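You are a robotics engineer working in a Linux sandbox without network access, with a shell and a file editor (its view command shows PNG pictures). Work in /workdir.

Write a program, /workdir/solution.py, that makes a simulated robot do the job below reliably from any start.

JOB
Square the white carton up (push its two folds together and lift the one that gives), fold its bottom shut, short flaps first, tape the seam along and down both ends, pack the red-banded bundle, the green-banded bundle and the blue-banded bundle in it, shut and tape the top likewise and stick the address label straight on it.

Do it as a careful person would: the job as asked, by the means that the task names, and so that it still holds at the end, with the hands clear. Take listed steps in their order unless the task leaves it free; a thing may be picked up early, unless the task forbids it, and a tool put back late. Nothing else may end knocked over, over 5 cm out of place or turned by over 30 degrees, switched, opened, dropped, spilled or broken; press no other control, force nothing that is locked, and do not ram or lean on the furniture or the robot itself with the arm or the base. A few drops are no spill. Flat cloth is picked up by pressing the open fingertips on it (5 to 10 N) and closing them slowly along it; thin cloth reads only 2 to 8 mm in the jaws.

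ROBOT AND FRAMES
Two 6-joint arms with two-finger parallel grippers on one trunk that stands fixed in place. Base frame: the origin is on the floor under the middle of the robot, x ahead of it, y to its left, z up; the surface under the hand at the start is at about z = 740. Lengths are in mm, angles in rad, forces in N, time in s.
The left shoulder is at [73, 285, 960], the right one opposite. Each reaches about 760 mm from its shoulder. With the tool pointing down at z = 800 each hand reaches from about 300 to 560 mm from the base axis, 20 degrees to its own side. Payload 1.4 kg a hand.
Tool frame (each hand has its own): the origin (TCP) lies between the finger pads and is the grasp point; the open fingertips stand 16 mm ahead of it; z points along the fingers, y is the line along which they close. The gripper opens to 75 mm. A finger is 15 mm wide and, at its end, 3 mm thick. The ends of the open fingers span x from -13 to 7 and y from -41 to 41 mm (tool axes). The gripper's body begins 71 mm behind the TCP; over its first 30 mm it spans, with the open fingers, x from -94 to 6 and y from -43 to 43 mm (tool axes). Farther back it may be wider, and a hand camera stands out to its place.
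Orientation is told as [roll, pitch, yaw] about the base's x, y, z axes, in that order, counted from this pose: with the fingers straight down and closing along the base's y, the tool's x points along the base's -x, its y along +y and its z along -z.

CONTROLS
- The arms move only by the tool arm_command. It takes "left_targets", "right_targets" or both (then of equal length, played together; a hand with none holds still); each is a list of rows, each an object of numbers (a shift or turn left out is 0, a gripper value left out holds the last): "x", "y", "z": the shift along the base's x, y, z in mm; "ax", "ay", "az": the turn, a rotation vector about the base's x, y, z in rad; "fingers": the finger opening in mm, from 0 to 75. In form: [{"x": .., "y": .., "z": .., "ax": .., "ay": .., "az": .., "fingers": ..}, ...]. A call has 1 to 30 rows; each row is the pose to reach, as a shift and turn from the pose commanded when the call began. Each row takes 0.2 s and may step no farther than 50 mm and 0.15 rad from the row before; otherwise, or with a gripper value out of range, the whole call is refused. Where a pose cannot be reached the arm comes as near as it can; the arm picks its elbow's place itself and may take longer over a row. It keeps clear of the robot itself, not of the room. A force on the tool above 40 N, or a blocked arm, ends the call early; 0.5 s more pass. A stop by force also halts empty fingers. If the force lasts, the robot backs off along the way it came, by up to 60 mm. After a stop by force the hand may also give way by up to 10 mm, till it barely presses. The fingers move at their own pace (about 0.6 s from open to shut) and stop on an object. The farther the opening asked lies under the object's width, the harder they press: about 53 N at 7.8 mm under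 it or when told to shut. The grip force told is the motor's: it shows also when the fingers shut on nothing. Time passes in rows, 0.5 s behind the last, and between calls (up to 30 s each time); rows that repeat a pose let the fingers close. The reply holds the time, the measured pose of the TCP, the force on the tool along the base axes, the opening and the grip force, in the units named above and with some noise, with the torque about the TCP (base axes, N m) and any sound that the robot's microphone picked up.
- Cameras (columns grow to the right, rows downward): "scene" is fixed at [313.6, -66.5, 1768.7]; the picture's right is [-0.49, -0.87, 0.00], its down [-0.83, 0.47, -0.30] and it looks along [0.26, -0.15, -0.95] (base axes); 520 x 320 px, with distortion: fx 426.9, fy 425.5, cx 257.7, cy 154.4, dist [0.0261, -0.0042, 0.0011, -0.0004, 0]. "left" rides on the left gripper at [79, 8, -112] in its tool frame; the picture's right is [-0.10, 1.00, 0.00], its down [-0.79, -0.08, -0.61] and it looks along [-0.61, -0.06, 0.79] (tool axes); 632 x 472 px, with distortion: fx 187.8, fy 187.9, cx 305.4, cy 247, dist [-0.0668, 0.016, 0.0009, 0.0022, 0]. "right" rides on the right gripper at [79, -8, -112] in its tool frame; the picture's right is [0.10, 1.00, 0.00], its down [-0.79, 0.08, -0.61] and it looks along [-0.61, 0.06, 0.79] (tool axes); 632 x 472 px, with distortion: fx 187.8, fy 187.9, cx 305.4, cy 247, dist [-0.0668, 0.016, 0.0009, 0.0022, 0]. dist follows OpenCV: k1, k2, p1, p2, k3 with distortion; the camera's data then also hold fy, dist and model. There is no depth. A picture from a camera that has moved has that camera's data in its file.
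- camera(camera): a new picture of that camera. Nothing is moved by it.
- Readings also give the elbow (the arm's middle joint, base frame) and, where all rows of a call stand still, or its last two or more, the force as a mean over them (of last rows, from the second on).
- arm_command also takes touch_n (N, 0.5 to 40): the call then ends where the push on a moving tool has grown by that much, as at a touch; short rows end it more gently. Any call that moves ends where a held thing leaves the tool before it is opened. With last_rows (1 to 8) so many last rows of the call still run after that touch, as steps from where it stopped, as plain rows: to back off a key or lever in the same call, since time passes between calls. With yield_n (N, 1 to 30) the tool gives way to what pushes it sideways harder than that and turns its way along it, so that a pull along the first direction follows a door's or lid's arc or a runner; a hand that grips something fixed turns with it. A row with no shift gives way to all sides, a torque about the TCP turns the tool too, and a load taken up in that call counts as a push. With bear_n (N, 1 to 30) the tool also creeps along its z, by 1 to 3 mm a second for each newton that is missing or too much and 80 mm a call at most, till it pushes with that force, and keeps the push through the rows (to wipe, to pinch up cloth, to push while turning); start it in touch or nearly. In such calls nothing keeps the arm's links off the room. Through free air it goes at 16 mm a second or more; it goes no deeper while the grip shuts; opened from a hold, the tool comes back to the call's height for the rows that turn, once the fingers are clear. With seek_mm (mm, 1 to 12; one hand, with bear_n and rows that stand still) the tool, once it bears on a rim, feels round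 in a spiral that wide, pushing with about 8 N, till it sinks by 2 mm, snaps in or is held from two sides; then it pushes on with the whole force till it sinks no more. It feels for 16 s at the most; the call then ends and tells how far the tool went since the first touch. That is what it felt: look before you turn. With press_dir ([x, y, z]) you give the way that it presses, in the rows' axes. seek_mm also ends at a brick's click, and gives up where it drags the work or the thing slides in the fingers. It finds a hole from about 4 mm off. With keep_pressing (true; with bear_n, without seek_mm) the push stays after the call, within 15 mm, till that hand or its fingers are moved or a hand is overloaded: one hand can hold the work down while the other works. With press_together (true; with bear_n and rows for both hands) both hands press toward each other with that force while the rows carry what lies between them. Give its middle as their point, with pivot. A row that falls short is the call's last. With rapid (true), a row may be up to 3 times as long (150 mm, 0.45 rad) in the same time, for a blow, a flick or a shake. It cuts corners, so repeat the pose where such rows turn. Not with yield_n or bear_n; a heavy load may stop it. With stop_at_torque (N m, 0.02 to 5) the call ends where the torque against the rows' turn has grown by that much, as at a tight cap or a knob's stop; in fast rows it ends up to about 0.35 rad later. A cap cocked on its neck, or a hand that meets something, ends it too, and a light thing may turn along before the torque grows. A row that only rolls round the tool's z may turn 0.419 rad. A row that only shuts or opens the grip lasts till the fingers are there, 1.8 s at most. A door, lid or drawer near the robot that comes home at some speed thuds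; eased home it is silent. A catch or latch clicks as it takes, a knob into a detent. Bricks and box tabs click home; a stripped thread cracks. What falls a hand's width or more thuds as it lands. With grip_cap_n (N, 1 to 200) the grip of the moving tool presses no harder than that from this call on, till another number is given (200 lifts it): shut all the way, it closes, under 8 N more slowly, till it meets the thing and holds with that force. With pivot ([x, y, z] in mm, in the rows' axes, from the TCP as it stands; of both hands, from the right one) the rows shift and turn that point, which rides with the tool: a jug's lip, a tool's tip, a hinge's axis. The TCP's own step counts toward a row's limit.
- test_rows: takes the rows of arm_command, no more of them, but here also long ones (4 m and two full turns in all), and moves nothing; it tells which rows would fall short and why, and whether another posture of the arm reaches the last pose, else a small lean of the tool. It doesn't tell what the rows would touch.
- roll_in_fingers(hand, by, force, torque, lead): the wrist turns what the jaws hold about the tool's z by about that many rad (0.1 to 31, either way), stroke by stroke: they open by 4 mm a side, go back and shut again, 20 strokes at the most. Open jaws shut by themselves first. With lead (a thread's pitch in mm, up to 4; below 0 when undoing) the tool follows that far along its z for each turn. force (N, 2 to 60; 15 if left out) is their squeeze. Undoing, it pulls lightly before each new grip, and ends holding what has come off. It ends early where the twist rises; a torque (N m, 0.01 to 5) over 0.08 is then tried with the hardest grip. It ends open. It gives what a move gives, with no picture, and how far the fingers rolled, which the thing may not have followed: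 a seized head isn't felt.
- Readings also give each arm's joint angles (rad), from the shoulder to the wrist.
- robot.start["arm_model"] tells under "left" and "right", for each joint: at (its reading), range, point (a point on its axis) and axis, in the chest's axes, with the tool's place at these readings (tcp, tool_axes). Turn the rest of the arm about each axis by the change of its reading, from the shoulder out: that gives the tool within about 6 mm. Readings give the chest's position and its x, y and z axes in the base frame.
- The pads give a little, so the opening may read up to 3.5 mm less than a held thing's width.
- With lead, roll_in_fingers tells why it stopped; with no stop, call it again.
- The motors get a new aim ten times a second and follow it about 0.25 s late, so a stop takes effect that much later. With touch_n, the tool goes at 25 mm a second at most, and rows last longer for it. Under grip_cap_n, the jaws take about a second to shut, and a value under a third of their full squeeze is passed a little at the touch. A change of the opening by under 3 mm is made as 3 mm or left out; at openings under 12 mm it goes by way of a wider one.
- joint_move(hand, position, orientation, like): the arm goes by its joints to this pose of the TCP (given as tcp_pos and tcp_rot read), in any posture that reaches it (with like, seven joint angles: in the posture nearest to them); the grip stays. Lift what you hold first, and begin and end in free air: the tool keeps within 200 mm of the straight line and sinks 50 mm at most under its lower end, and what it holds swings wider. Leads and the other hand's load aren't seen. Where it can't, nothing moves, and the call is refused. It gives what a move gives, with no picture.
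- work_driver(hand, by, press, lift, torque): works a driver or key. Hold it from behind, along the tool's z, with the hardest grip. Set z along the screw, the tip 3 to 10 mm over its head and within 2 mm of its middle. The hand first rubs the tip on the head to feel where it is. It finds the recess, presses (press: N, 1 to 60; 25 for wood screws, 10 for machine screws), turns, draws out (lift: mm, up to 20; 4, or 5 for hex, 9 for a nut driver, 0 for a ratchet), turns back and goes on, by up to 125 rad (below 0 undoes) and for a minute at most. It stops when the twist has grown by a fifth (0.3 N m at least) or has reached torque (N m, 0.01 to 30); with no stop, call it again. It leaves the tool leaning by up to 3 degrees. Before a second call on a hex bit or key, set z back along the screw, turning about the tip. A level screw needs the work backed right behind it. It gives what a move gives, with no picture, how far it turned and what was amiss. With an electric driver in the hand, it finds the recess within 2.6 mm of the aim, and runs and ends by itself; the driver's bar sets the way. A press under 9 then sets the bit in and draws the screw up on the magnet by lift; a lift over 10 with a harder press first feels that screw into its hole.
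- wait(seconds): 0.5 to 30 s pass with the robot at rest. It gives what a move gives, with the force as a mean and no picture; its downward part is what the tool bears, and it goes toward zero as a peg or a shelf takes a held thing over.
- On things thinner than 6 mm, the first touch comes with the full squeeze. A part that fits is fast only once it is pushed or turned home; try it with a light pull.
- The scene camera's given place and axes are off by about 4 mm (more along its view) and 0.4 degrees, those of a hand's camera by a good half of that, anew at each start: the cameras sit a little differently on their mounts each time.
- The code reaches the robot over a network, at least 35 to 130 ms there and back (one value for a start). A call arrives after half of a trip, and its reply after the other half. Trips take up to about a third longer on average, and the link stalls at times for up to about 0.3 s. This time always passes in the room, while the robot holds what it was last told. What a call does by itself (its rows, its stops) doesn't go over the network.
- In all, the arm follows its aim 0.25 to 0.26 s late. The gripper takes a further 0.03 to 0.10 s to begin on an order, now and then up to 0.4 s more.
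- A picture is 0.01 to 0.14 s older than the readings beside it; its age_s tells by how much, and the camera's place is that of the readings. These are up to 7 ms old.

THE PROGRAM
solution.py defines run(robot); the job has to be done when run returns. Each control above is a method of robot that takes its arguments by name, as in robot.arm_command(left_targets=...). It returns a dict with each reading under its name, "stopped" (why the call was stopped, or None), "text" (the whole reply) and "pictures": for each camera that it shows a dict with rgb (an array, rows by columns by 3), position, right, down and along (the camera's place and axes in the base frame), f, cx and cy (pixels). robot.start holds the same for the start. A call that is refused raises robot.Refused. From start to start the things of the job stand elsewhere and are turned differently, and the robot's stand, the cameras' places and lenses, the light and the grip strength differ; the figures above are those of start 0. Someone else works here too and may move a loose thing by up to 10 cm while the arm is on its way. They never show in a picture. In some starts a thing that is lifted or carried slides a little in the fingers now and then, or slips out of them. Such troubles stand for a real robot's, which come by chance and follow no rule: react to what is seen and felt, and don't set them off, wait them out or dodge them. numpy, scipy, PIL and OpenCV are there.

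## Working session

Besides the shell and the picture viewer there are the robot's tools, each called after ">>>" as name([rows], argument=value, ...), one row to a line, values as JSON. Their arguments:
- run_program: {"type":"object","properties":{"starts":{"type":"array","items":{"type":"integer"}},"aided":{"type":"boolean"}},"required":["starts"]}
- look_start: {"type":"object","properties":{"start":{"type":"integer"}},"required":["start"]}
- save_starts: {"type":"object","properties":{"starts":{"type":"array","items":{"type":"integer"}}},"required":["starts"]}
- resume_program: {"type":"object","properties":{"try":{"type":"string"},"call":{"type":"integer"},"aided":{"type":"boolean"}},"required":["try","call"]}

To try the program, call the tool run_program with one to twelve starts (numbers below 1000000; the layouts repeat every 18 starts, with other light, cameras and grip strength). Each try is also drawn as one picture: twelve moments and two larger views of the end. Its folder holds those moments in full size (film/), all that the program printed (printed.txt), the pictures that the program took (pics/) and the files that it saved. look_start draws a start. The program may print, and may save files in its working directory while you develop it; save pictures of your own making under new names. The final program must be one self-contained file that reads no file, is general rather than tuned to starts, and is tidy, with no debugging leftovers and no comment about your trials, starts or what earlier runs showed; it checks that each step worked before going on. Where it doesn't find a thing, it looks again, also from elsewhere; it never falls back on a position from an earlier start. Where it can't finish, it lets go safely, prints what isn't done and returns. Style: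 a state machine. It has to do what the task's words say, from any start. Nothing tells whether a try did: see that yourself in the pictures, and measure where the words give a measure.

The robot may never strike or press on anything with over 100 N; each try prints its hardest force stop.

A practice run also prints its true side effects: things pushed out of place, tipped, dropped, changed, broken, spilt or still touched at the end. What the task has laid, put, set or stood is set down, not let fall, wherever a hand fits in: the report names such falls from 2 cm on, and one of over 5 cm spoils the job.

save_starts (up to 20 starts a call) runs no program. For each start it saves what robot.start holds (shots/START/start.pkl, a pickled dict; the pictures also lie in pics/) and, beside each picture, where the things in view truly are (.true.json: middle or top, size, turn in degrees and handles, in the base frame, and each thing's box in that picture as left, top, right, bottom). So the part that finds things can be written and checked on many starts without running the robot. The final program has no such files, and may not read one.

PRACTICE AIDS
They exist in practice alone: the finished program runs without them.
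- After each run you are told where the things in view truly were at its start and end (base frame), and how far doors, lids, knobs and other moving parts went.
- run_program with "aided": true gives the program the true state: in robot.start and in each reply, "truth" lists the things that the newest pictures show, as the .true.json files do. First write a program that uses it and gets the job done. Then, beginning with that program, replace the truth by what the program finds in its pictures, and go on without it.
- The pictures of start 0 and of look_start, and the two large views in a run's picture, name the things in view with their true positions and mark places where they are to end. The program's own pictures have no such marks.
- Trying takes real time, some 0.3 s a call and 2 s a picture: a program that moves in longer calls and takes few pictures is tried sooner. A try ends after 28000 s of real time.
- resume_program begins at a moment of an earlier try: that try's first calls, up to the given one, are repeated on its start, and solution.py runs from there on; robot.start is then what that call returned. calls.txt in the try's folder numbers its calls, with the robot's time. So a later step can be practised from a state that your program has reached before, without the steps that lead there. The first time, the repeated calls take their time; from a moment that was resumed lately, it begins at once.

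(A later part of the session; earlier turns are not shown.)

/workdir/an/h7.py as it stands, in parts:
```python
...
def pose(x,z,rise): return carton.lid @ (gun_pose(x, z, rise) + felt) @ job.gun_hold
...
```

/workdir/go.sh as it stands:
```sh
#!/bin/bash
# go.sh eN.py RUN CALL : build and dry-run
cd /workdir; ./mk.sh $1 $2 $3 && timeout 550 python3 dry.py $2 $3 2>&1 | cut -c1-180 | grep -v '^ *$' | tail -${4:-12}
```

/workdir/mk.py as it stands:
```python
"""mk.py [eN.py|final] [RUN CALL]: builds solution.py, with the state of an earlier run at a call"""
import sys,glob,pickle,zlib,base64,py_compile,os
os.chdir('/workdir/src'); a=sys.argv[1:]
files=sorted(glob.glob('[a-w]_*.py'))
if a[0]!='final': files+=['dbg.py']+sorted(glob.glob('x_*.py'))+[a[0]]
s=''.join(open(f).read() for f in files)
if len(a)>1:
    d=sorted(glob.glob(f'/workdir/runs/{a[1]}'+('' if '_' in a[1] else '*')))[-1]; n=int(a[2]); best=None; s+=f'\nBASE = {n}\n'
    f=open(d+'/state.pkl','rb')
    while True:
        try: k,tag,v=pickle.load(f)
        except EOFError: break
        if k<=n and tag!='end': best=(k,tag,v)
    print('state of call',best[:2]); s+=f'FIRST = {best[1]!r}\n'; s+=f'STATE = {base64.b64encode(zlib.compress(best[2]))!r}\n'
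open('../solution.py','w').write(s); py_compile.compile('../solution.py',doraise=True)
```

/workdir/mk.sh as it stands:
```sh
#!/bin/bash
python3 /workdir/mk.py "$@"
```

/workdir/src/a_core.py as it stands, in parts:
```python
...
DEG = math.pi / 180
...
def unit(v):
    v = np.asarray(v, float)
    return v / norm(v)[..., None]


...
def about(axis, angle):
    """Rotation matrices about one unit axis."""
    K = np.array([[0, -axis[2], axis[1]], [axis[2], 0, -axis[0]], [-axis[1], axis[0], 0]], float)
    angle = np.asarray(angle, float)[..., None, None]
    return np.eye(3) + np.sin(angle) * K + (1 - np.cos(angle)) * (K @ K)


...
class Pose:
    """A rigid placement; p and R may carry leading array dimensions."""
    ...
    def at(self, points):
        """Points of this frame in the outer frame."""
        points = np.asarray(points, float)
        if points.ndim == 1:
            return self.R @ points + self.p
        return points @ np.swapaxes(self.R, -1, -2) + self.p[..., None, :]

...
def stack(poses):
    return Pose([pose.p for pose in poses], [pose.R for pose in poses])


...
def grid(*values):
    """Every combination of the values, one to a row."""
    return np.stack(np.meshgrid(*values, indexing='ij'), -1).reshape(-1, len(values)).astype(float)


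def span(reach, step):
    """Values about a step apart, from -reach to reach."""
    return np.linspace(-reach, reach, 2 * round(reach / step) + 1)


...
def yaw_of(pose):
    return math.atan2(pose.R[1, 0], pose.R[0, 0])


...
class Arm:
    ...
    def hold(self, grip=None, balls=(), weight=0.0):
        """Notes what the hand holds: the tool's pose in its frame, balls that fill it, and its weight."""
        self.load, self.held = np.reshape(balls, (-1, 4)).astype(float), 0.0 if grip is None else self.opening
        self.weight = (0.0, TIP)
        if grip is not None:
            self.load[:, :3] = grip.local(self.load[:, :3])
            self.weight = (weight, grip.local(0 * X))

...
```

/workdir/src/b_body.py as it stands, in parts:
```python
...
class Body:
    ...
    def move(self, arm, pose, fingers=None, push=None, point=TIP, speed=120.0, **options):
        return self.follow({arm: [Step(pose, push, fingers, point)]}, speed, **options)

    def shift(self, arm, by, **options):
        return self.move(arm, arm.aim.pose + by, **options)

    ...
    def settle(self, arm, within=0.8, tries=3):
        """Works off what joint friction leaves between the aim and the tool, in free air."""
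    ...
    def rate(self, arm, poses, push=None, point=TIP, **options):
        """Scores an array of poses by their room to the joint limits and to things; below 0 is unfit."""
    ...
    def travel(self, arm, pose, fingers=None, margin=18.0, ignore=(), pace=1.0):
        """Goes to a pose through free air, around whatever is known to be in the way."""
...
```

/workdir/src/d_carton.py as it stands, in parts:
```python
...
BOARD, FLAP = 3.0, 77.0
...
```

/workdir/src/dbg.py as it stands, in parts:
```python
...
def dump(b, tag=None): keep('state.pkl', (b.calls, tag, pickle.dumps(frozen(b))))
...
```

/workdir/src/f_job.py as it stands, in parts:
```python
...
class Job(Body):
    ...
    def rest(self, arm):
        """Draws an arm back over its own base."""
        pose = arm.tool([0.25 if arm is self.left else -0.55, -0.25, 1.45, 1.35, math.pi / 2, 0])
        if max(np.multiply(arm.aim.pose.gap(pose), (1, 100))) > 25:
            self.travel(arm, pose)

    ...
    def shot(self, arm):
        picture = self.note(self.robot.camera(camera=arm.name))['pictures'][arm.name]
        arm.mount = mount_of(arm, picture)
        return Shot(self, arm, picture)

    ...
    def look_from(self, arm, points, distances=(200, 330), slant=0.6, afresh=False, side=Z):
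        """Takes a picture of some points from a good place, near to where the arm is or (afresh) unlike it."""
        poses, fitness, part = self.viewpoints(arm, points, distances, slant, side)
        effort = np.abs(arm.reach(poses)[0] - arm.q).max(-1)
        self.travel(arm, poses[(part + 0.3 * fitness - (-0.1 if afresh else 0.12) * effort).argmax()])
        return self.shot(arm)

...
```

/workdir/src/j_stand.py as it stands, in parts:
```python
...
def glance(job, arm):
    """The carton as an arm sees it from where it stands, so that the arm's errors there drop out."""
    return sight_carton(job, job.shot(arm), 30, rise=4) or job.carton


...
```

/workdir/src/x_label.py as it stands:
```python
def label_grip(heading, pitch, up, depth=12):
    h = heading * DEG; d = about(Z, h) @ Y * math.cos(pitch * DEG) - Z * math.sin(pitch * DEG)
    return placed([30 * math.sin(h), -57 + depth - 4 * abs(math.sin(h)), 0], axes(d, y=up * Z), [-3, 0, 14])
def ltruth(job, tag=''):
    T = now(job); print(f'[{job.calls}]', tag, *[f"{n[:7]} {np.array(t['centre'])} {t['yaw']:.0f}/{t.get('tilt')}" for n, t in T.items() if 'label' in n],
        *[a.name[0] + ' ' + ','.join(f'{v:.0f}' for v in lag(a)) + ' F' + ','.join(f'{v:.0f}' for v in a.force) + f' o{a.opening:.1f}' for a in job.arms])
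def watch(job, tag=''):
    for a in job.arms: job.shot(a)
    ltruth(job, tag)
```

View /workdir/v/a.png

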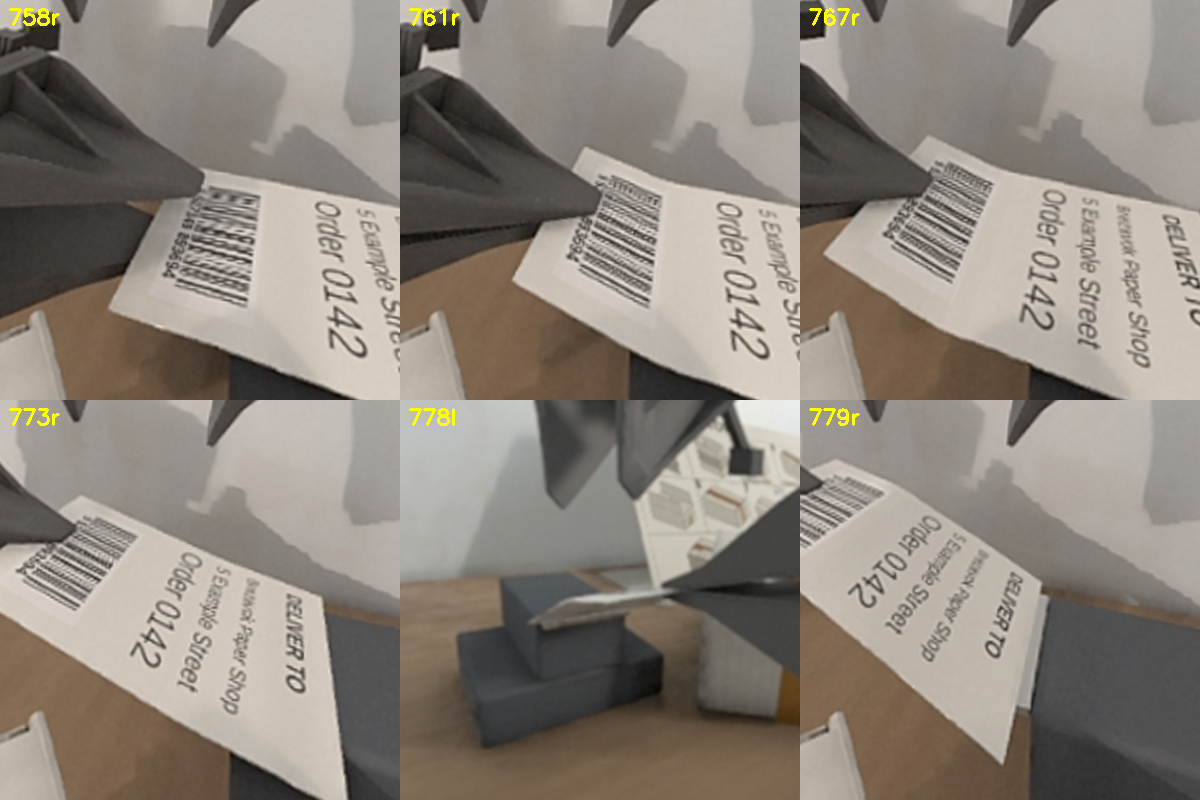

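```bash
cd /workdir && cat src/j_stand.py src/k_shut.py
```

```text
# ---------------------------------------------------------------- standing the carton up

def carton_corners(carton):
    return np.vstack([carton.flap(side, end).at(grid((-half_width(side), half_width(side)), (0, FLAP), [0]))
                      for side, end in carton.angles])


def sight_carton(job, shot, reach, loose=(), rise=0.01, guesses=({},)):
    """The carton as it shows in a picture, or None. Guesses hold angles of its flaps, the likeliest first."""
    others = [thing for name, thing in job.things.items() if not name.startswith(('carton', 'wall'))]
    fits = [locate_carton(shot, job.carton.folded(angles), reach, dict(loose), rise, others) for angles in guesses]
    found, part = max(fits, key=lambda one: one[1] + 0.08 * (one is fits[0]))
    if part < 0.38:
        return None
    job.note_carton(found.at(found.pose + (job.carton.pose.p - found.pose.p) * Z))
    return found


def find_carton(job, loose=(), guesses=({},)):
    """Looks for the carton from one place above it after another, till two pictures agree."""
    seen, reach = {}, 45
    for number in range(6):
        corners = carton_corners(job.carton)
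        corners = corners[corners[:, 2] > corners[:, 2].max() - 85]
        shot = job.look_from(job.right, corners, (210, 340), 0.65, number > 0)
        found = sight_carton(job, shot, reach, loose, guesses=guesses)
        for earlier, other in seen.items() if found else ():
            if norm(carton_corners(found) - carton_corners(other)).max() < 14:
                both = (fit_carton([earlier, shot], one, loose) for one in (found, other))
                job.note_carton(max(both, key=lambda one: one[1])[0])
                return job.carton
        seen, reach = (seen | {shot: found}, 45) if found else (seen, 130)
    raise Failed('the carton is not to be seen')


def glance(job, arm):
    """The carton as an arm sees it from where it stands, so that the arm's errors there drop out."""
    return sight_carton(job, job.shot(arm), 30, rise=4) or job.carton


def hover(job, arm, pose, fingers, eye=None):
    """Brings a hand to a pose that is given by a function of the carton, and gives the carton as seen then."""
    job.travel(arm, pose(job.carton), fingers)
    carton = glance(job, eye or arm)
    job.move(arm, pose(carton))
    job.settle(arm, 1.5)
    return carton


def hand_room(carton, poses, opening, ignore=()):
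    """How far the hand keeps from the carton at each of the tool poses."""
    balls = hand_balls(opening)
    centres = poses.at(balls[:, :3])
    return np.min([(part.distance(centres) - balls[:, 3]).min(-1) for name, part in carton.blocks().items()
                   if not name.startswith(ignore)], 0)


def pinches(carton, end):
    """Tool poses, in the carton's frame, that take one of the flaps at one of its ends by the free edge."""
    turns = np.concatenate([about(Z, span(72, 8) * DEG) @ axes(-Y, y=s * Z) for s in (1, -1)])
    return join(*(carton.at(Pose()).flap(side, end) @ placed([x, FLAP - 10, BOARD / 2], turns, [-3, 0, 4])
                  for side in SIDES for x in span(half_width(side) - 21, 18)))


def plan_carry(job, carton, end, goals, worth):
    """The score, the arm, the pinch at one end and the goal that serve best to carry the carton."""
    grips, options = pinches(carton, end), []
    room = np.minimum(hand_room(carton.at(Pose()), grips, 24) / 10, 1 - 0.2 * (np.abs(grips.p[:, 0]) > 95))
    grips, room = grips[room > 0.25], room[room > 0.25]
    for arm in job.arms:
        ease = dict(opening=24, touching=True, ignore=('arm', 'carton'))
        first = np.min([room] + [job.rate(arm, carton.pose @ grips @ Pose(-back * Z), **ease) for back in (0, 40)], 0)
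        among = np.argsort(-first)[:120]
        ends = goals[:, None] @ grips[among]
        last = np.minimum(np.minimum(arm.reach(ends)[1], arm.reach(ends + 40 * Z)[1]) / 0.25, 1)
        score = np.minimum(last, first[among])
        score = np.where(score > 0.25, score + 0.2 * (last + first[among]) + worth[:, None], -9)
        i, j = np.unravel_index(np.argsort(-score, axis=None)[:80], score.shape)
        score = np.where(job.rate(arm, ends[i, j], **ease) > 0.4, score[i, j], -9)
        options.append((score.max(), arm, grips[among[j[score.argmax()]]], goals[i[score.argmax()]]))
    return max(options, key=lambda option: option[0])


def carry_carton(job, arm, grip, goal):
    """Takes the carton by a flap and stands it at a goal."""
    back = Pose(-40 * Z)
    job.rest(job.other(arm))
    pose = hover(job, arm, lambda seen: seen.pose @ grip @ back, 30).pose @ grip
    job.move(arm, pose, speed=50)
    job.settle(arm, 2.5, 1)
    job.trace('at the flap')
    if not 1 < job.grip(arm, 0) < 5:
        job.move(arm, pose @ back, 30)
        raise Failed("the carton's flap was not gripped")
    carton = job.carton
    job.forget('carton')
    arm.hold(grip, carton.at(Pose()).balls(), 0.9)
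    job.shift(arm, 30 * Z, speed=60)
    job.trace('lifted')
    job.travel(arm, goal @ grip + 30 * Z, pace=0.7)
    job.settle(arm, 3, 1)
    job.trace('carried')
    job.move(arm, goal @ grip, speed=40)
    job.move(arm, goal @ grip, push=-1.5 * Z, speed=40)
    job.trace('down')
    job.grip(arm, 30)
    job.note_carton(carton.at(goal).righted())
    job.move(arm, goal @ grip @ back, speed=60)
    job.trace('let go')


def plan_swivel(job, goal):
    """The score of turning the lying carton clockwise to a goal, and the poses of both tools.

    One hand pushes on the edge of its near upper flap, the other on the far one.
    """
    own, tools = job.carton.at(Pose()), {}
    path = stack([job.carton.pose.toward(goal, part) for part in np.linspace(0, 1, 5)])
    scores = [job.table_room(path[1:].at(own.balls()[:, :3]), ('carton',), 140).min() / 25]
    slants = grid(span(20, 10), span(40, 10), (0, 180))
    turns = about(X, slants[:, 0] * DEG) @ about(Y, slants[:, 1] * DEG) @ about(Z, slants[:, 2] * DEG) @ READ_UPRIGHT
    for arm, end in ((job.left, BOTTOM), (job.right, TOP)):
        flap = own.flap('front', end)
        pushes = flap @ placed([-70 * arm.side * flap.R[0, 0], FLAP + 9, 0], turns, -6 * Z)
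        away = Pose(flap.R @ [0, 15, 0]) @ pushes
        poses = join(path[:1, None] @ away + 45 * Z, path[:1, None] @ away, path[:, None] @ pushes,
                     path[-1:, None] @ away, path[-1:, None] @ away + 45 * Z)
        score = job.rate(arm, poses, opening=0, ignore=('arm', 'carton')).min(0) - np.abs(slants) @ [0.008, 0.004, 0]
        tools[arm] = poses[:, score.argmax()]
        scores.append(score.max())
    return min(scores), tools


def swivel(job, goal, tools):
    for arm in job.arms:
        job.travel(arm, tools[arm][0], 0)
    job.follow({arm: [Step(pose) for pose in tools[arm][1:]] for arm in job.arms}, 60)
    job.note_carton(job.carton.at(goal))
    job.trace('swivelled')


def stand_up(job):
    """Stands the carton on its top flaps; first it is turned, if no hand gets at a bottom flap."""
    job.rest(job.left)
    carton = find_carton(job)
    if abs(carton.skew) > 25 * DEG:
        raise Failed('the carton has not stayed open')
    changes = grid(span(60, 30), span(60, 30), np.arange(-48, 100, 12))
    goals = slid(work_place(job, ON_FLAPS), changes)
    room = job.table_room(goals.at(grid((-113, 0, 113), (-78, 0, 78), [-120])), ('carton',), 35)
    worth = np.tile(np.minimum(room / 15, 1) - np.abs(changes) @ [0.001, 0.001, 0.002] - 1, 2)
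    goals = join(*(goals @ Pose(R=about(axis, math.pi)) for axis in (X, Y)))
    score, *plan = plan_carry(job, carton, BOTTOM, goals, worth)
    options = []
    for angle, drift in grid((25, 35, 45, 55), (-1, 0, 1)) if score < 0.8 else ():
        goal = slid(carton.pose, (0, 0, -angle)) + about(Z, -angle / 2 * DEG) @ carton.pose.R[:, 2] * angle * drift
        ease, tools = plan_swivel(job, goal)
        if ease > 0.2:
            later = plan_carry(job, carton.at(slid(goal, (-12, 0, 6))), BOTTOM, goals, worth)[0]
            options.append((min(later, 0.4 + ease) - angle / 200, goal, tools))
    best = max(options, key=lambda option: option[0], default=(-9,))
    job.trace('stand', round(score, 2), round(best[0], 2))
    if max(score, best[0]) < -1:
        raise Failed('the carton cannot be stood up')
    if best[0] > score + 0.2:
        swivel(job, *best[1:])
        return stand_up
    carry_carton(job, *plan)
    return line_up


def line_up(job):
    """Sets the standing carton where both hands can work at its top."""
    job.rest(job.left)
    carton = find_carton(job)
    work = work_place(job, carton.pose.p[2])
    here, there = work_scores(job, stack([carton.pose, work]))
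    job.trace('line up', round(here, 2), round(there, 2), work.p, round(yaw_of(work) / DEG))
    if here > min(0.5, 0.7 * there) or np.max(np.divide(carton.pose.gap(work), (11, 4 * DEG))) < 1:
        return pack if carton.taped and len(job.packed) < len(BANDS) else fold_short
    score, *plan = plan_carry(job, carton, TOP, stack([work, slid(work, (0, 0, 180))]), np.zeros(2))
    if score < 0:
        raise Failed('the carton cannot be set in place')
    carry_carton(job, *plan)
    return line_up


# ---------------------------------------------------------------- folding the flaps shut

HEEL_TIP, HEEL_WAY = np.array([-12.0, 0, 15]), unit([81.0, 0, 80])      # the ridge behind the shut fingers
SPRUNG = 47 * DEG                                                       # where a flap rests that has been shut
SHUT = {(side, TOP): math.pi / 2 for side in SIDES}
LID_GUESSES = [SHUT | {(side, TOP): SPRUNG for side in sides} for sides in ((), ('front',), ('back',), SIDES)]
PADDLE = np.array([-40, 65.0, -58])                                     # on the broad back of an open finger
SHORT_STROKE = [(12, 17, 35, 7.5), (25, 15, 35, 8), (40, 12, 35, 7.5), (55, 8, 35, 7), (70, 2, 30, 6.5),
                (85, -6, 25, 6.5), (96, -14, 20, 7), (104, -21, 18, 7),
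                (104, -21, 18, 7)]                                      # the flap's angle, the heel's slope and overlap, the force
LONG_STROKE = [(12, 12, 9.5), (25, 10, 10.5), (37, 8, 11), (50, 6, 11.5), (60, 4, 10.5), (72, 2, 9.5), (83, 0, 9),
               (90, 0, 10)]                                             # the flap's angle, the paddle's roll, the force


def heel_step(spot, way, slope, back, push, yaw=0, roll=0):
    """The heel on a spot, some way back from the fingertips, which point along a way and rise by a slope."""
    ahead = about(Z, yaw * DEG) @ way * math.cos(slope * DEG) + Z * math.sin(slope * DEG)
    R = axes(ahead, x=Z) @ about(Z, roll * DEG) @ axes(HEEL_WAY, x=X).T
    point = HEEL_TIP - back * HEEL_WAY - Y * np.sign(R[2, 1]) * (3 + 0.22 * back) * min(1, abs(roll) / 15)
    return Step(placed(spot, R, point), push, 0, point)


def short_stroke(carton, side, yaw=0, roll=0, shift=0):
    """The heel bears on the free edge of a short flap, and slides it in and down from where it stands."""
    way, now = -carton.wall(side).R[:, 2], carton.angles[side, TOP] / DEG
    stages = [stage for stage in SHORT_STROKE if stage[0] > now + 8]
    stages = [(now, stages[0][1], 35, force) for force in (3, 6.5)] + stages
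    return [heel_step(carton.flap(side, TOP, angle * DEG).at([shift, FLAP, BOARD]) - 8 * Z * (angle < 90), way, slope,
                      back, force * (0.15 * way * (angle < 80) - Z), yaw, roll) for angle, slope, back, force in stages]


def long_step(carton, side, angle, roll, force):
    """The left paddle bears on the left end of a long flap's free edge."""
    along, inward = carton.pose.R[:, 0], -carton.wall(side).R[:, 2]
    R = axes(along - 0.14 * Z, y=-Z) @ about(Z, -SIDES[side][1] * roll * DEG)
    spot = carton.flap(side, TOP, angle * DEG).at([0, FLAP, BOARD]) - 90 * along
    return Step(placed(spot, R, PADDLE), force * (0.12 * inward - Z), 75, PADDLE)


def long_stroke(carton, side):
    """The paddle slides a long flap in and down from where it stands."""
    now = carton.angles[side, TOP] / DEG
    stages = [stage for stage in LONG_STROKE if stage[0] > min(now, 70) + 6]
    return [long_step(carton, side, *stage) for stage in [(now, stages[0][1], force) for force in (3, 7)] + stages]


def bridge_step(carton, height, force, back=0, aside=0):
    """The right heel across the free edges of both short flaps."""
    return heel_step(carton.lid.at([back - 3, 25 + aside, height]), -carton.pose.R[:, 0], 0, 59, -force * Z, 0, -8)


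def latch_step(carton, height, force):
    """The right fingertips on the folded front flap."""
    return heel_step(carton.lid.at([65, -32, height]), -carton.pose.R[:, 0], -14, 0, -force * Z, 0, -8)


def bear(job, arm, steps, settled=3):
    """Goes through steps that press down, harder where the tool lags behind and less hard where it runs ahead."""
    extra = 0.0
    for number, step in enumerate(steps):
        for _ in range(3):
            job.follow({arm: [Step(step.pose, step.push - extra * Z, step.fingers, step.point)]}, 60)
            if number > 2 and number % 2: job.trace(number, round(extra, 1))
            behind = lag(arm)[2] * (number >= settled)
            extra = np.clip(extra + 0.12 * behind, -1, 3.5)
            if behind < 9:
                break


def fold_short(job):
    """Breaks the creases of the short flaps, so that they stay half folded."""
    carton = job.carton
    side = next((side for side in SHORT if carton.angles[side, TOP] < 49 * DEG), None)
    if not side:
        return fold_long
    arm, options = job.left if side == 'left' else job.right, grid(span(30, 10), span(45, 15), span(25, 25))
    poses = stack([stack([step.pose for step in short_stroke(carton, side, *one)[1::2]]) for one in options])
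    score = np.minimum(job.rate(arm, poses, opening=0, ignore=('arm', 'carton')),
                       hand_room(carton, poses, 0, ('carton ' + side,)) / 15).min(1)
    chosen = options[(score - np.abs(options) @ [1 / 200, 1 / 300, 1 / 300]).argmax()]
    job.rest(job.other(arm))
    carton = hover(job, arm, lambda seen: short_stroke(seen, side, *chosen)[0].pose + 28 * Z, 0)
    steps = short_stroke(carton, side, *chosen)
    bear(job, arm, steps)
    job.follow({arm: [Step(steps[-4].pose), Step(steps[-5].pose + 55 * Z)]}, 80)
    job.note_carton(job.carton.folded({(side, TOP): 55 * DEG}))
    job.rest(job.left)
    find_carton(job, {side: (-6, 80)})
    return fold_short if side == 'left' else line_up


def fold_down(job, side, upto=90):
    """Brings the left hand over a long flap and folds it. Gives the steps beyond an angle, which are left out."""
    eye = job.right if side == 'front' else job.left
    steps = long_stroke(hover(job, job.left, lambda seen: long_stroke(seen, side)[0].pose + 25 * Z, 75, eye), side)
    later = sum(stage[0] > upto for stage in LONG_STROKE)
    bear(job, job.left, steps[:len(steps) - later])
    return steps[len(steps) - later:]


def fold_long(job):
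    """Holds the short flaps down and folds the long ones over them; the left hand stays to keep all shut."""
    left, right = job.arms
    if max(job.carton.angles[side, TOP] for side in LONG) < 20 * DEG:
        carton = hover(job, right, lambda seen: bridge_step(seen, 85, 0).pose, 0)
        bear(job, right, [bridge_step(carton, *mark) for mark in ((45, 1), (30, 4, -7), (15, 7, -13), (0, 11, -15))])
        if lag(right)[2] > 10:
            raise Failed('the short flaps do not go down')
        job.note_carton(job.carton.folded({(side, TOP): 95 * DEG for side in SHORT}))
        steps = fold_down(job, 'front', 50)
        job.follow({right: [bridge_step(carton, *mark) for mark in ((8, 0, -10), (45, 0, 25, 8), (100, 0, 80, 10))]}, 80)
        bear(job, left, steps, 0)
    else:
        fold_down(job, 'front')
    job.note_carton(job.carton.folded({(side, TOP): math.pi / 2 for side in (*SHORT, 'front')}))
    carton = hover(job, right, lambda seen: latch_step(seen, 30, 0).pose, 0)
    bear(job, right, [latch_step(carton, 4, force) for force in (3, 11)])
    job.follow({left: [Step(left.true_pose()), Step(left.true_pose() + 100 * Z)]}, 100)
    fold_down(job, 'back')
    job.move(left, left.aim.pose, push=-12 * Z, point=PADDLE)
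    job.follow({right: [latch_step(carton, height, 0) for height in (4, 50)]}, 80)
    job.note_carton(job.carton.folded(SHUT))
    carton = find_carton(job, guesses=LID_GUESSES)
    job.trace('shut')
    if abs(lag(left)[2]) > 12 or min(carton.angles[side, TOP] for side in LONG) < 80 * DEG:
        raise Failed('the long flaps are not held shut')
    return swing
```

```bash
cd /workdir && cat src/l_tape.py src/m_flip.py src/n_pack.py; cat an/j1.py
```

```text
# ---------------------------------------------------------------- taping

ROLLER, ROLLER_RADIUS = np.array([108.0, -59, 0]), 12.5
TAPE_TRACK = [(140, -45, 85), (131, 22, 85), (25, 15, 82), (-104, 15, 18), (-133, 20, 10), (-126, -21, -10),
              (-126, -63, 0), (-126, -63, 45), (-160, -63, 40)]     # the roller's x and z, and the handle's rise


def gun_pose(x, z, rise):
    """The gun in the lid's frame, its handle leading to the left."""
    return placed([x, 0, z], about(Y, rise * DEG) @ about(X, math.pi / 2), ROLLER)


def held_balls(grip, balls):
    return np.column_stack([grip.local(balls[:, :3]), balls[:, 3]])


def taping_scores(job, poses):
    """Scores an array of poses of the standing carton for the gun's getting round it."""
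    grip = gun_grip(tilt=-3)
    track = stack([Carton(Pose()).lid @ gun_pose(*mark) @ grip for mark in TAPE_TRACK])
    score = job.rate(job.right, poses[:, None] @ track, opening=22, load=held_balls(grip, GUN_BALLS),
                     ignore=('arm', 'carton')).min(1)
    foot = poses.at(grid((-113, 0, 113), (-78, 0, 78), [0])) * [1, 1, 0] + (TABLE + 30) * Z
    crossing = (poses.p[:, 1] + 235) / 100      # farther to the right, the forearms meet as the left end is taped
    return np.min([score, job.table_room(foot, ('carton',), 45) / 25, crossing], 0)


def work_scores(job, poses):
    """Scores an array of poses of the standing carton for being packed, shut and taped there."""
    carton = Carton(Pose())
    tasks = [(job.left, [long_step(carton, side, angle, roll, 0).pose + 20 * Z * (angle == 0)
                         for side in LONG for angle, roll in ((0, 12), (90, 0))], 75),
             (job.right, [bridge_step(carton, 85, 0).pose, bridge_step(carton, 0, 0).pose,
                          latch_step(carton, 4, 0).pose], 0)]
    if poses.p[0, 2] < ON_FLAPS - 30:
        tasks.append((job.right, [packing_path(colour)[k] @ PACK_GRIPS[colour][0] for colour in BANDS for k in (0, -1)], 60))
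    scores = [job.rate(arm, poses[:, None] @ stack(keys), opening=opening, load=NO_LOAD, ignore=('arm', 'carton')).min(1)
              for arm, keys, opening in tasks]
    return np.min(scores + [taping_scores(job, poses)], 0)


def work_place(job, height):
    """The best pose for the standing carton, with room for its being set down a little off."""
    xs, ys, yaws = range(380, 521, 14), range(-224, -83, 12), range(-104, -71, 4)
    poses = slid(Pose(height * Z), grid(xs, ys, yaws))
    score = np.clip(work_scores(job, poses), -0.5, 1).reshape(len(xs), len(ys), -1)
    return poses[(uniform_filter(score, 3, mode='constant') + 0.3 * score).argmax()]


def swing(job):
    """Swings the shut carton about its left end, where the left hand holds it, if the gun would not get round it."""
    arm, carton, angles = job.right, job.carton, span(24, 2)
    pivot = Pose(carton.pose.at(-95 * X))
    swings = pivot @ Pose(R=about(Z, angles * DEG)) @ pivot.inverse()
    scores = np.minimum(taping_scores(job, swings @ carton.pose), 0.9)
    best = (uniform_filter(scores, 3) - np.abs(angles) / 200).argmax()
    job.trace('swing', np.round(scores[::2], 1), angles[best])
    if scores[angles == 0] > min(0.5, scores[best] - 0.15):
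        return take_gun
    wall = carton.wall('front' if angles[best] > 0 else 'back')
    out = wall.R[:, 2]
    poses = join(*(placed(wall.at([0, up, BOARD + 10]) + 90 * carton.pose.R[:, 0], TURNS, TIP) for up in (0, 28)))
    gaps = hand_room(carton, poses, 0)
    poses = (poses + -gaps[:, None] * out)[gaps > -6]
    ways = join(poses[None] + 20 * out, swings[[best], None] @ poses)
    score = job.rate(arm, ways, opening=0, touching=True, ignore=('carton',)).min(0) - 0.2 * poses.R[:, :, 2] @ out
    pose = poses[score.argmax()]
    job.trace(score.max(), pose.R[:, 2])
    job.travel(arm, pose + 20 * out, 0)
    job.move(arm, pose, speed=60)
    job.move(arm, swings[best] @ pose, push=-2 * out, speed=40)
    job.settle(arm, 4, 2)
    job.trace('swung')
    job.move(arm, swings[best] @ pose + 30 * out)
    job.note_carton(carton.at(swings[best] @ carton.pose))
    find_carton(job)
    return swing


def steadying_step(job, carton, steps):
    """The left fingertips press stiffly on the lid, near the seam and clear of some steps of the right arm."""
    (left, right), turns = job.arms, TURNS[TURNS[:, 2, 2] < -0.4]
    push = -13 * Z - 3.5 * carton.pose.R[:, 0]
    poses = join(*(placed(carton.lid.at(spot), turns, TIP) for spot in grid((-15, -45, -75), span(50, 25), [BOARD])))
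    poses = poses[left.reach(poses + 45 * Z)[1] > 0.03]
    poses = poses[job.rate(left, poses, opening=0, touching=True, ignore=('arm',)) > 0.4]
    q, others = left.reach(poses)[0], right.reach(stack([step.pose for step in steps]))[0]
    torque, sent = left.torques(q, push, TIP), [*others, *(job.command(right, step) for step in steps)]
    strain, aside = left.give(q, torque) / MOST_GIVE, np.abs(carton.lid.local(poses.at(TIP))[:, 1])
    ordered = q + torque / STIFFNESS / np.maximum(strain, 1)[:, None]
    room = np.minimum(job.clearance(left, q, 0, ignore=('carton',), other_q=others, touching=True),
                      apart(left.balls(ordered, 0), right.balls(sent, load=NO_LOAD)) + 4)
    best = (np.minimum(room, 12) - np.maximum(10 * strain, 40 * strain - 30) - aside / 12).argmax()
    job.trace('steady', room.max(), room[best], strain[best], carton.lid.local(poses[best].at(TIP)), poses[best].R[:, 2] @ carton.pose.R)
    return Step(poses[best], push)


def tape(job):
    """Rolls the gun up the right end, along the seam and down the left end, and tips it to cut the tape."""
    left, right = job.arms
    carton, felt = job.carton, np.zeros(3)
    along, wall, top = carton.pose.R[:, 0], HALF[0] + BOARD + ROLLER_RADIUS, BOARD + ROLLER_RADIUS

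    def step(x, z, rise, sideways=0, down=0):
        """The roller's place and the handle's rise, with the pushes along the carton and down."""
        pose = carton.lid @ (gun_pose(x, z, rise) + felt) @ job.gun_hold
        return Step(pose, sideways * along - down * Z, point=job.gun_hold.local(ROLLER))

    def roll(*marks):
        job.follow({right: [step(*mark) for mark in marks]}, 45)
        job.trace(marks[-1])
        return np.clip(lag(right) @ carton.pose.R, -12, 12)

    def postures(*marks):
        return right.reach(stack([step(*mark).pose for mark in marks]))[0]

    job.travel(right, step(165, -30, 85).pose, pace=0.7)
    check_hold(job)
    roll((140, -45, 85))
    job.settle(right)
    job.move(left, left.aim.pose, push=2 * along - 12 * Z, point=PADDLE)
    felt[0] = roll((wall, -45, 85, -3), (wall, -45, 85, -7), (wall, -45, 85, -7))[0]
    roll((wall, -13, 85, -6.5, -1))
    job.move(left, left.aim.pose, push=-12 * Z, point=PADDLE)
    roll((127, -13, 85), (131, 22, 85, 0, -1), (104, 22, 82))
    felt[2] = roll((104, top, 82), (104, top, 82, 0, 3))[2]
    felt[2] += roll((104, top, 82, 0, 7))[2] / 2
    roll((65, top, 82, -1, 7), (25, top, 82, -1, 7))

    job.follow({left: [Step(left.aim.pose), Step(left.aim.pose + (70 * Z - 40 * along))]}, 80)
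    job.make_way(left, postures((25, top, 82), (-20, top, 60), (-65, top, 38), *TAPE_TRACK[3:]))
    roll((-20, top, 60, -1, 7), (-65, top, 38, -1, 7), (-104, top, 18, -1, 7))
    roll((-106, 18, 18), (-133, 20, 10), (-133, -21, -10))
    job.settle(right)

    steady = steadying_step(job, carton, [step(-wall, -21, -10, 7.5), step(-wall, -63, 0, 7.5)])
    job.travel(left, steady.pose + 25 * Z, 0, margin=10)
    job.settle(left, 1.5)
    job.follow({left: [Step(steady.pose), Step(steady.pose, -4 * Z), Step(steady.pose, -11 * Z)]}, 60)
    felt[0] += roll((-wall, -21, -10, 3))[0]
    job.follow({left: [steady]}, 60)
    roll((-wall, -21, -10, 7.5))
    roll((-wall, -63, 0, 7.5, 1))
    roll((-wall, -63, 0))
    job.follow({left: [Step(steady.pose), Step(steady.pose + 45 * Z)]}, 80)
    job.make_way(left, postures((-wall, -63, 0), (-wall, -63, 25), *TAPE_TRACK[-2:]))
    roll((-wall, -63, 52), (-160, -63, 45), (-190, -30, 35))
    return put_gun_down


def check_tape(job):
    """Sees that the lid stays shut by itself, and that the tape runs over it and down both ends."""
    job.rest(job.left)
    carton = find_carton(job, guesses=LID_GUESSES)
    if min(carton.angles[side, TOP] for side in LONG) < 80 * DEG:
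        raise Failed('the tape does not keep the flaps shut')
    for arm, side in zip(job.arms[::-1], SHORT[::-1]):
        wall, across = carton.wall(side), span(42, 6)
        rows = [wall.at(grid(across, [up], [BOARD + 1])) for up in (15, 28)]
        rows += [carton.lid.at(grid([x * SIDES[side][0]], across, [BOARD + 1])) for x in (60, 90)]
        job.rest(job.other(arm))
        shot = job.look_from(arm, np.vstack(rows), (130, 230), 0.85, side=unit(wall.R[:, 2] + Z))
        colours = shot.colour_at(warmth, np.array(rows))
        brown = colours > middle(colours[:, [0, 1, -2, -1]]) + 0.25
        job.trace(side, brown.sum(1), np.isnan(colours).sum(1))
        if ((brown | np.isnan(colours)).sum(1) < 4).any():
            raise Failed(f'the tape does not run down the {side} end')
    return return_gun if carton.taped else turn_over


def take_label(job):
    return None


# ---------------------------------------------------------------- turning the carton over

SPREAD = 40.0


def rolling_path(carton, goal, angle):
    """The carton's poses as it is lifted, rolled about its length by an angle, and set down at a goal."""
    corners, end = carton_corners(carton.at(Pose())), goal @ Pose(R=about(X, -angle))
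    parts = np.r_[0, np.linspace(0, 1, round(abs(angle) / (15 * DEG)) + 1), 1]
    poses = stack([carton.pose.toward(end, part) @ Pose(R=about(X, part * angle)) for part in parts])
    lift = np.r_[0, np.full(len(parts) - 2, 20), 0]
    return poses + (TABLE + lift - poses.at(corners)[..., 2].min(-1))[:, None] * Z


def plan_roll(job, carton, goal, angle):
    """The score of a roll, the carton's path, and the poses of both tools along it.

    The spread left fingertips bear on the left wall and turn it; the right ones serve as a pivot.
    """
    path, own, ease = rolling_path(carton, goal, angle), carton.at(Pose()), dict(ignore=('arm', 'carton'))
    height, leans, options = own.balls()[:, 2].mean(), span(30, 7.5) * DEG, []
    for roll in np.arange(0, 360, 15) * DEG:
        turns = about(Z, roll) @ READ_UPRIGHT @ about(Y, leans)
        grips = own.wall('left') @ placed([0, height, BOARD] + 9 * np.abs(np.sin(leans))[:, None] * Z, turns, TIP - 3 * X)
        scores = job.rate(job.left, path[:, None] @ grips, opening=SPREAD, **ease) - np.abs(leans) / 3
        if scores.max(1).min() > 0:
            chosen, score = job.sequence(scores, grips.R, 2.0)
            options.append((score, path @ grips[chosen]))
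    if not options:
        return -9, path, None
    score, left = max(options, key=lambda option: option[0])
    along = path.R[len(path.p) // 2, :, 0]
    turns = TURNS[TURNS[:, :, 2] @ along < -0.75]
    right = placed((path @ own.wall('right')).at([0, height, BOARD + 2])[:, None], turns, TIP)
    scores = np.minimum(job.rate(job.right, right, opening=0, **ease),
                        hand_room(own, Pose(10 * X) @ path.inverse()[:, None] @ right, 0) / 8).min(0)
    best = (scores - 2 * np.maximum(0.87 + turns[:, :, 2] @ along, 0)).argmax()
    room = min((thing.distance(path.at(own.balls()[:, :3])).min() for name, thing in job.things.items()
                if not name.startswith('carton')))
    return min(score, scores[best], room / 25), path, {job.left: left, job.right: right[:, best]}


def roll_carton(job, goal, angles):
    """Takes the carton between both hands, rolls it over about its length and sets it down near a goal."""
    plans = []
    for change in grid((0, -20, -40, -60, -85), (0, 25), [0]):
        if max((plan[0] for plan in plans), default=0) < 0.45:
            plans += [plan_roll(job, job.carton, slid(goal, change), angle) for angle in angles]
    score, path, tools = max(plans, key=lambda plan: plan[0])
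    job.trace('roll', np.round([plan[0] for plan in plans], 2), goal.p, path.p[-1])
    if score < 0.05:
        raise Failed('the hands cannot turn the carton over here')
    inward = {arm: arm.side * path.R[:, :, 0] for arm in tools}
    fingers = {job.left: SPREAD, job.right: 0}
    for arm in (job.right, job.left):
        job.travel(arm, tools[arm][0] + -25 * inward[arm][0], fingers[arm])
        job.settle(arm, 2)

    def hold(stages, force, gap=0, down=0):
        job.follow({arm: [Step(tools[arm][k] + -gap * inward[arm][k], force * inward[arm][k] - down * Z)
                          for k in stages] for arm in tools}, 70 if len(stages) > 1 else 40)
        job.trace(stages[-1], force)

    hold([0], 0, 2)
    hold([0], 3)
    for arm in tools:
        tools[arm] += np.clip(lag(arm) @ inward[arm][0], -10, 10) * inward[arm]
    hold([0], 6.5)
    apart, last = norm(job.left.true_pose().at(TIP) - job.right.true_pose().at(TIP)), len(path.p) - 1
    for stage in range(1, last, 2):
        hold([stage, min(stage + 1, last - 1)], 6.5)
        if norm(job.left.true_pose().at(TIP) - job.right.true_pose().at(TIP)) < apart - 25:
            raise Failed('the carton has slipped from between the hands')
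    hold([last], 6.5, down=1)
    hold([last], 0)
    hold([last], 0, 35)
    job.note_carton(job.carton.at(path[last]).righted())


def turn_over(job):
    """Stands the carton on its taped bottom."""
    job.rest(job.left)
    roll_carton(job, work_place(job, ON_BOTTOM) @ Pose(R=about(X, math.pi)), (math.pi, -math.pi))
    return line_up


# ---------------------------------------------------------------- packing

FLOOR = Pose((2 * BOARD - HALF[2]) * Z, about(Z, math.pi))      # in the carton's frame, x to its left
PACKING = dict(zip(BANDS, ([(40, 186, 16), (42, 150, 12), (48, 100, 9), (54, 45, 8), (53, 8, 8)],
                           [(-40, 186, 16), (-42, 150, 13), (-48, 100, 12), (-55, 42, 12), (-50, 9, 12)],
                           [(0, 186, 16), (0, 150, 12), (0, 100, 8), (0, 39, 6)])))     # x, z and roll, from the top


def packing_path(colour):
    """A bundle's poses on its way into the carton: to the left end, to the right end, or on top of those two."""
    return stack([FLOOR @ Pose([x, -8, z], about(X, -roll * DEG)) for x, z, roll in PACKING[colour]])


def pack(job):
    """Lays the next bundle in the carton."""
    arm, colour = job.right, next(colour for colour in BANDS if colour not in job.packed)
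    bundles, grips = packing_path(colour), PACK_GRIPS[colour]
    scores = grip_scores(job, arm, colour, job.bundles[colour], grips)
    job.trace(colour, scores)
    if scores.max() < 0.1:
        if not any(to_shelf(job, colour, least) or into_reach(job, colour, least) for least in (0.1, -1)):
            raise Failed(f'the {colour}-banded bundle cannot be reached')
        return pack
    pick_bundle(job, arm, colour, grips[scores.argmax()], grips[0])
    job.travel(arm, job.carton.pose @ bundles[0] @ grips[0] + 6 * Z, margin=10)
    if job.see_hold(arm, BANDS[colour], grips[0], BUNDLE_BALLS, 0.3).gap(grips[0])[0] > 10:
        raise Failed(f'the {colour}-banded bundle has slid in the fingers')
    carton = sight_carton(job, job.shot(arm), 9, rise=4)
    if not carton:
        raise Failed('the carton is not where it was')
    path = carton.pose @ bundles @ grips[0]
    job.move(arm, path[0])
    job.settle(arm, 2)
    for stage in range(1, len(path.p)):
        job.move(arm, path[stage], speed=60)
        job.trace(stage)
        if lag(arm)[2] > 12:
            job.follow({arm: [Step(pose) for pose in path[stage - 1::-1]]}, 80)
            raise Failed(f'the {colour}-banded bundle does not go in')
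    job.grip(arm, 66)
    job.follow({arm: [Step(pose) for pose in path[-2::-1]]}, 80)
    check_packed(job, colour)
    return pack if len(job.packed) < len(BANDS) else line_up


def check_packed(job, colour):
    """Sees that a bundle lies in its place in the carton, low enough for the flaps to shut."""
    for number in range(3):
        carton = glance(job, job.right)
        place = carton.pose @ Pose(packing_path(colour).p[-1] - 7 * Z)
        shot = job.look_from(job.right, place.at(FOOT), slant=0.9, afresh=True) if number else job.shot(job.right)
        found = locate_bundle([shot], colour, place, 30, rise=10)
        job.trace('in', found and carton.pose.local(found.p))
        if found and found.p[2] + BUNDLE[2] < carton.lid.p[2]:
            job.packed.append(colour)
            return
    raise Failed(f'the {colour}-banded bundle does not lie in the carton')
exec(open('/workdir/an/c4.py').read())
def label_grip(heading,pitch,up):
    h=heading*DEG; d=about(Z,h)@Y*math.cos(pitch*DEG)-Z*math.sin(pitch*DEG)
    return placed([30*math.sin(h),-45-4*abs(math.sin(h)),0],axes(d,y=up*Z),[-3,0,14])
H=np.arange(-105,106,15)
for n in range(18):
    job=setup3(n); L=true_pose_of('address label') ; L.p[2]=LABEL_HEIGHT; job.note_label(L)
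    W=work_place(job,ON_BOTTOM); K=Carton(W).folded({(s,e):math.pi/2 for s in SIDES for e in(1,-1)}); job.note_carton(K)
    print(n,np.round(L.p[:2]),round(yaw_of(L)/DEG),'carton',np.round(W.p[:2]))
    for arm in job.arms:
        row=''
        for h in H:
            G=stack([label_grip(h,p,u) for p in (5,15,25,35) for u in(1,-1)])
            s=np.minimum(*(job.rate(arm,L@G@Pose(-b*Z),opening=20,touching=True,ignore=('arm','label')) for b in (0,35)))
            t=np.max([job.rate(arm,K.lid@Pose([0,y,12],about(Z,a*DEG))@G,opening=10,touching=True,ignore=('arm',)) for y in(-34,34) for a in (90,-90)],0)
            m=np.minimum(s,t); row+=' '+(f'{m.max():.1f}/{(5,15,25,35)[m.argmax()//2]:<2}' if m.max()>0.1 else f'({s.max():.1f}) ' if s.max()>0.1 else '  .   ')
        print('  ',arm.name[0],row)
```

```bash
cd /workdir && cat > src/e8.py <<'E'
def main(job):
    L, R = job.arms
    job.shift(L, 70 * Z, speed=60); watch(job, 'free')
    job.rest(R)
    K = glance(job, R); T = K.lid @ Pose([0, 32, BOARD], about(Z, -90 * DEG)); G0 = label_grip(0, 0, 1, 13)
    print('target', T.p, yaw_of(T) / DEG)
    def P(h, p=30): return T @ Pose([0, -19, h], about(X, -p * DEG)) @ Pose([0, 19, 0]) @ G0
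    print([job.rate(L, stack([P(h, p) for h in (80, 3)]), opening=14, touching=True, ignore=('arm',)) for p in (20, 30, 40)])
    L.hold(G0, np.insert(grid(span(34, 34), span(53, 35), (0, -20)), 3, 8, 1), 0); L.held = 0
    job.travel(L, P(85)); job.settle(L, 1)
    job.look_from(R, T.at(grid(span(38, 38), span(57, 38), (0, 60))), (170, 240), 0.93, side=unit(K.pose.R @ [0.35, -0.8, 0.45]))
    for h in (85, 60, 45, 30, 15, 4):
        job.move(L, P(h), speed=40); job.shot(R); ltruth(job, h); dump(job, f'h{h}')
    for h in (25, 50):
        job.move(L, P(h), speed=40); job.shot(R); ltruth(job, h)
E
./go.sh e8.py 107 779 12
```

```text
state of call (779, 'lifted')
[782] free address [529. -55. 837.] -135/26 label f [ 609. -128.  777.] -135/0 l 0,0,0 F1,-3,-3 o0.0 r 0,0,0 F-2,-1,-0 o49.9
target [ 464.24 -229.24  843.99] -176.06391512295525
[array([1.  , 0.33]), array([0.41, 0.41]), array([-0.11, -0.11])]
[789] 85 address [529. -55. 837.] -135/26 label f [ 609. -128.  777.] -135/0 l 0,0,0 F1,-3,-3 o0.0 r 0,0,0 F-2,-1,-0 o49.9
[791] 60 address [529. -55. 837.] -135/26 label f [ 609. -128.  777.] -135/0 l 0,0,0 F1,-3,-3 o0.0 r 0,0,0 F-2,-1,-0 o49.9
[793] 45 address [529. -55. 837.] -135/26 label f [ 609. -128.  777.] -135/0 l 0,0,0 F1,-3,-3 o0.0 r 0,0,0 F-2,-1,-0 o49.9
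[795] 30 address [529. -55. 837.] -135/26 label f [ 609. -128.  777.] -135/0 l 0,0,0 F1,-3,-3 o0.0 r 0,0,0 F-2,-1,-0 o49.9
[797] 15 address [529. -55. 837.] -135/26 label f [ 609. -128.  777.] -135/0 l 0,0,0 F1,-3,-3 o0.0 r 0,0,0 F-2,-1,-0 o49.9
[799] 4 address [529. -55. 837.] -135/26 label f [ 609. -128.  777.] -135/0 l 0,0,0 F1,-3,-3 o0.0 r 0,0,0 F-2,-1,-0 o49.9
[801] 25 address [529. -55. 837.] -135/26 label f [ 609. -128.  777.] -135/0 l 0,0,0 F1,-3,-3 o0.0 r 0,0,0 F-2,-1,-0 o49.9
[803] 50 address [529. -55. 837.] -135/26 label f [ 609. -128.  777.] -135/0 l 0,0,0 F1,-3,-3 o0.0 r 0,0,0 F-2,-1,-0 o49.9
end 803
```

```bash
cd /workdir && sed -i 's/def P(h, p=30)/def P(h, p=25)/' src/e8.py && ./mk.sh e8.py 107 779
```

```text
state of call (779, 'lifted')
```

>>> resume_program(try="107_start6", call=779, aided=true)

```text
start 6: the program ran to its end; ended at 1460 s after 27 calls; force stops 0; side effects: order label is still touched; picture: runs/108_start6/film.png
truly, at the start (base frame, mm): red-banded bundle middle [506.0, -210.0, 757.0], turned -76.0 degrees; white carton inside top [280.0, -216.0, 818.0], turned -135.0 degrees; green-banded bundle middle [407.0, -18.0, 757.0], turned 102.0 degrees; blue-banded bundle middle [508.0, 81.0, 757.0], turned -119.0 degrees; address label middle [590.0, -110.0, 815.0], turned -135.0 degrees; white carton front top flap middle [374.0, -310.0, 742.0], turned to 0.0 degrees (shut 90.0, open 0.0); white carton back top flap middle [268.0, -416.0, 751.0], turned to 0.0 degrees (shut 90.0, open 0.0); white carton left top flap middle [396.0, -283.0, 748.0], turned to 0.0 degrees (shut 90.0, open 0.0); white carton back wall middle [205.0, -354.0, 751.0], turned to 178.0 degrees (shut 90.0, open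 0.0); white carton left wall middle [336.0, -223.0, 748.0], turned to 2.0 degrees (shut 90.0, open 0.0); carton leaflet middle [505.0, -547.0, 873.0], turned -135.0 degrees; white carton left bottom flap middle [276.0, -163.0, 748.0], turned to 0.0 degrees (shut 90.0, open 0.0); white carton front bottom flap middle [248.0, -185.0, 742.0], turned to 0.0 degrees (shut 90.0, open 0.0); white carton back bottom flap middle [142.0, -291.0, 751.0], turned to 0.0 degrees (shut 90.0, open 0.0); red tape gun middle [30.0, -548.0, 769.0], turned -35.0 degrees; label feeder middle [609.0, -128.0, 777.0], turned -135.0 degrees
truly, at the end (base frame, mm): white carton middle [354.0, -230.0, 792.0], turned 94.0 degrees; address label middle [461.0, -225.0, 874.0], turned -177.0 degrees; white carton right top flap middle [425.0, -154.0, 839.0], turned to 89.7 degrees (shut 90.0, open 0.0); white carton back top flap middle [470.0, -228.0, 843.0], turned to 90.0 degrees (shut 90.0, open 0.0); white carton front top flap middle [392.0, -227.0, 843.0], turned to 90.0 degrees (shut 90.0, open 0.0); white carton left top flap middle [437.0, -301.0, 839.0], turned to 89.7 degrees (shut 90.0, open 0.0); white carton back wall middle [508.0, -226.0, 792.0], turned to 87.8 degrees (shut 90.0, open 0.0); white carton right wall middle [424.0, -116.0, 792.0], turned to 92.2 degrees (shut 90.0, open 0.0); white carton left wall middle [438.0, -339.0, 792.0], turned to 92.2 degrees (shut 90.0, open 0.0); label feeder middle [609.0, -128.0, 777.0], turned -135.0 degrees; carton leaflet middle [505.0, -547.0, 873.0], turned -135.0 degrees
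truly, parts that move: white carton front top flap turns from 90 (shut) to 0 (open) degrees: 0 at the start, 0 to 90 on the way, 90 at the end; white carton back top flap turns from 90 (shut) to 0 (open) degrees: 0 at the start, 0 to 90 on the way, 90 at the end; white carton left top flap turns from 90 (shut) to 0 (open) degrees: 0 at the start, 0 to 89.7 on the way, 89.7 at the end; white carton back wall turns from 90 (shut) to 0 (open) degrees: 178 at the start, 87.8 to 178 on the way, 87.8 at the end; white carton left wall turns from 90 (shut) to 0 (open) degrees: 2 at the start, 2 to 92.2 on the way, 92.2 at the end; white carton left bottom flap turns from 90 (shut) to 0 (open) degrees: 0 at the start, 0 to 0 on the way, 0 at the end; white carton front bottom flap turns from 90 (shut) to 0 (open) degrees: 0 at the start, 0 to 90 on the way, 90 at the end; white carton back bottom flap turns from 90 (shut) to 0 (open) degrees: 0 at the start, 0 to 0 on the way, 0 at the end
```

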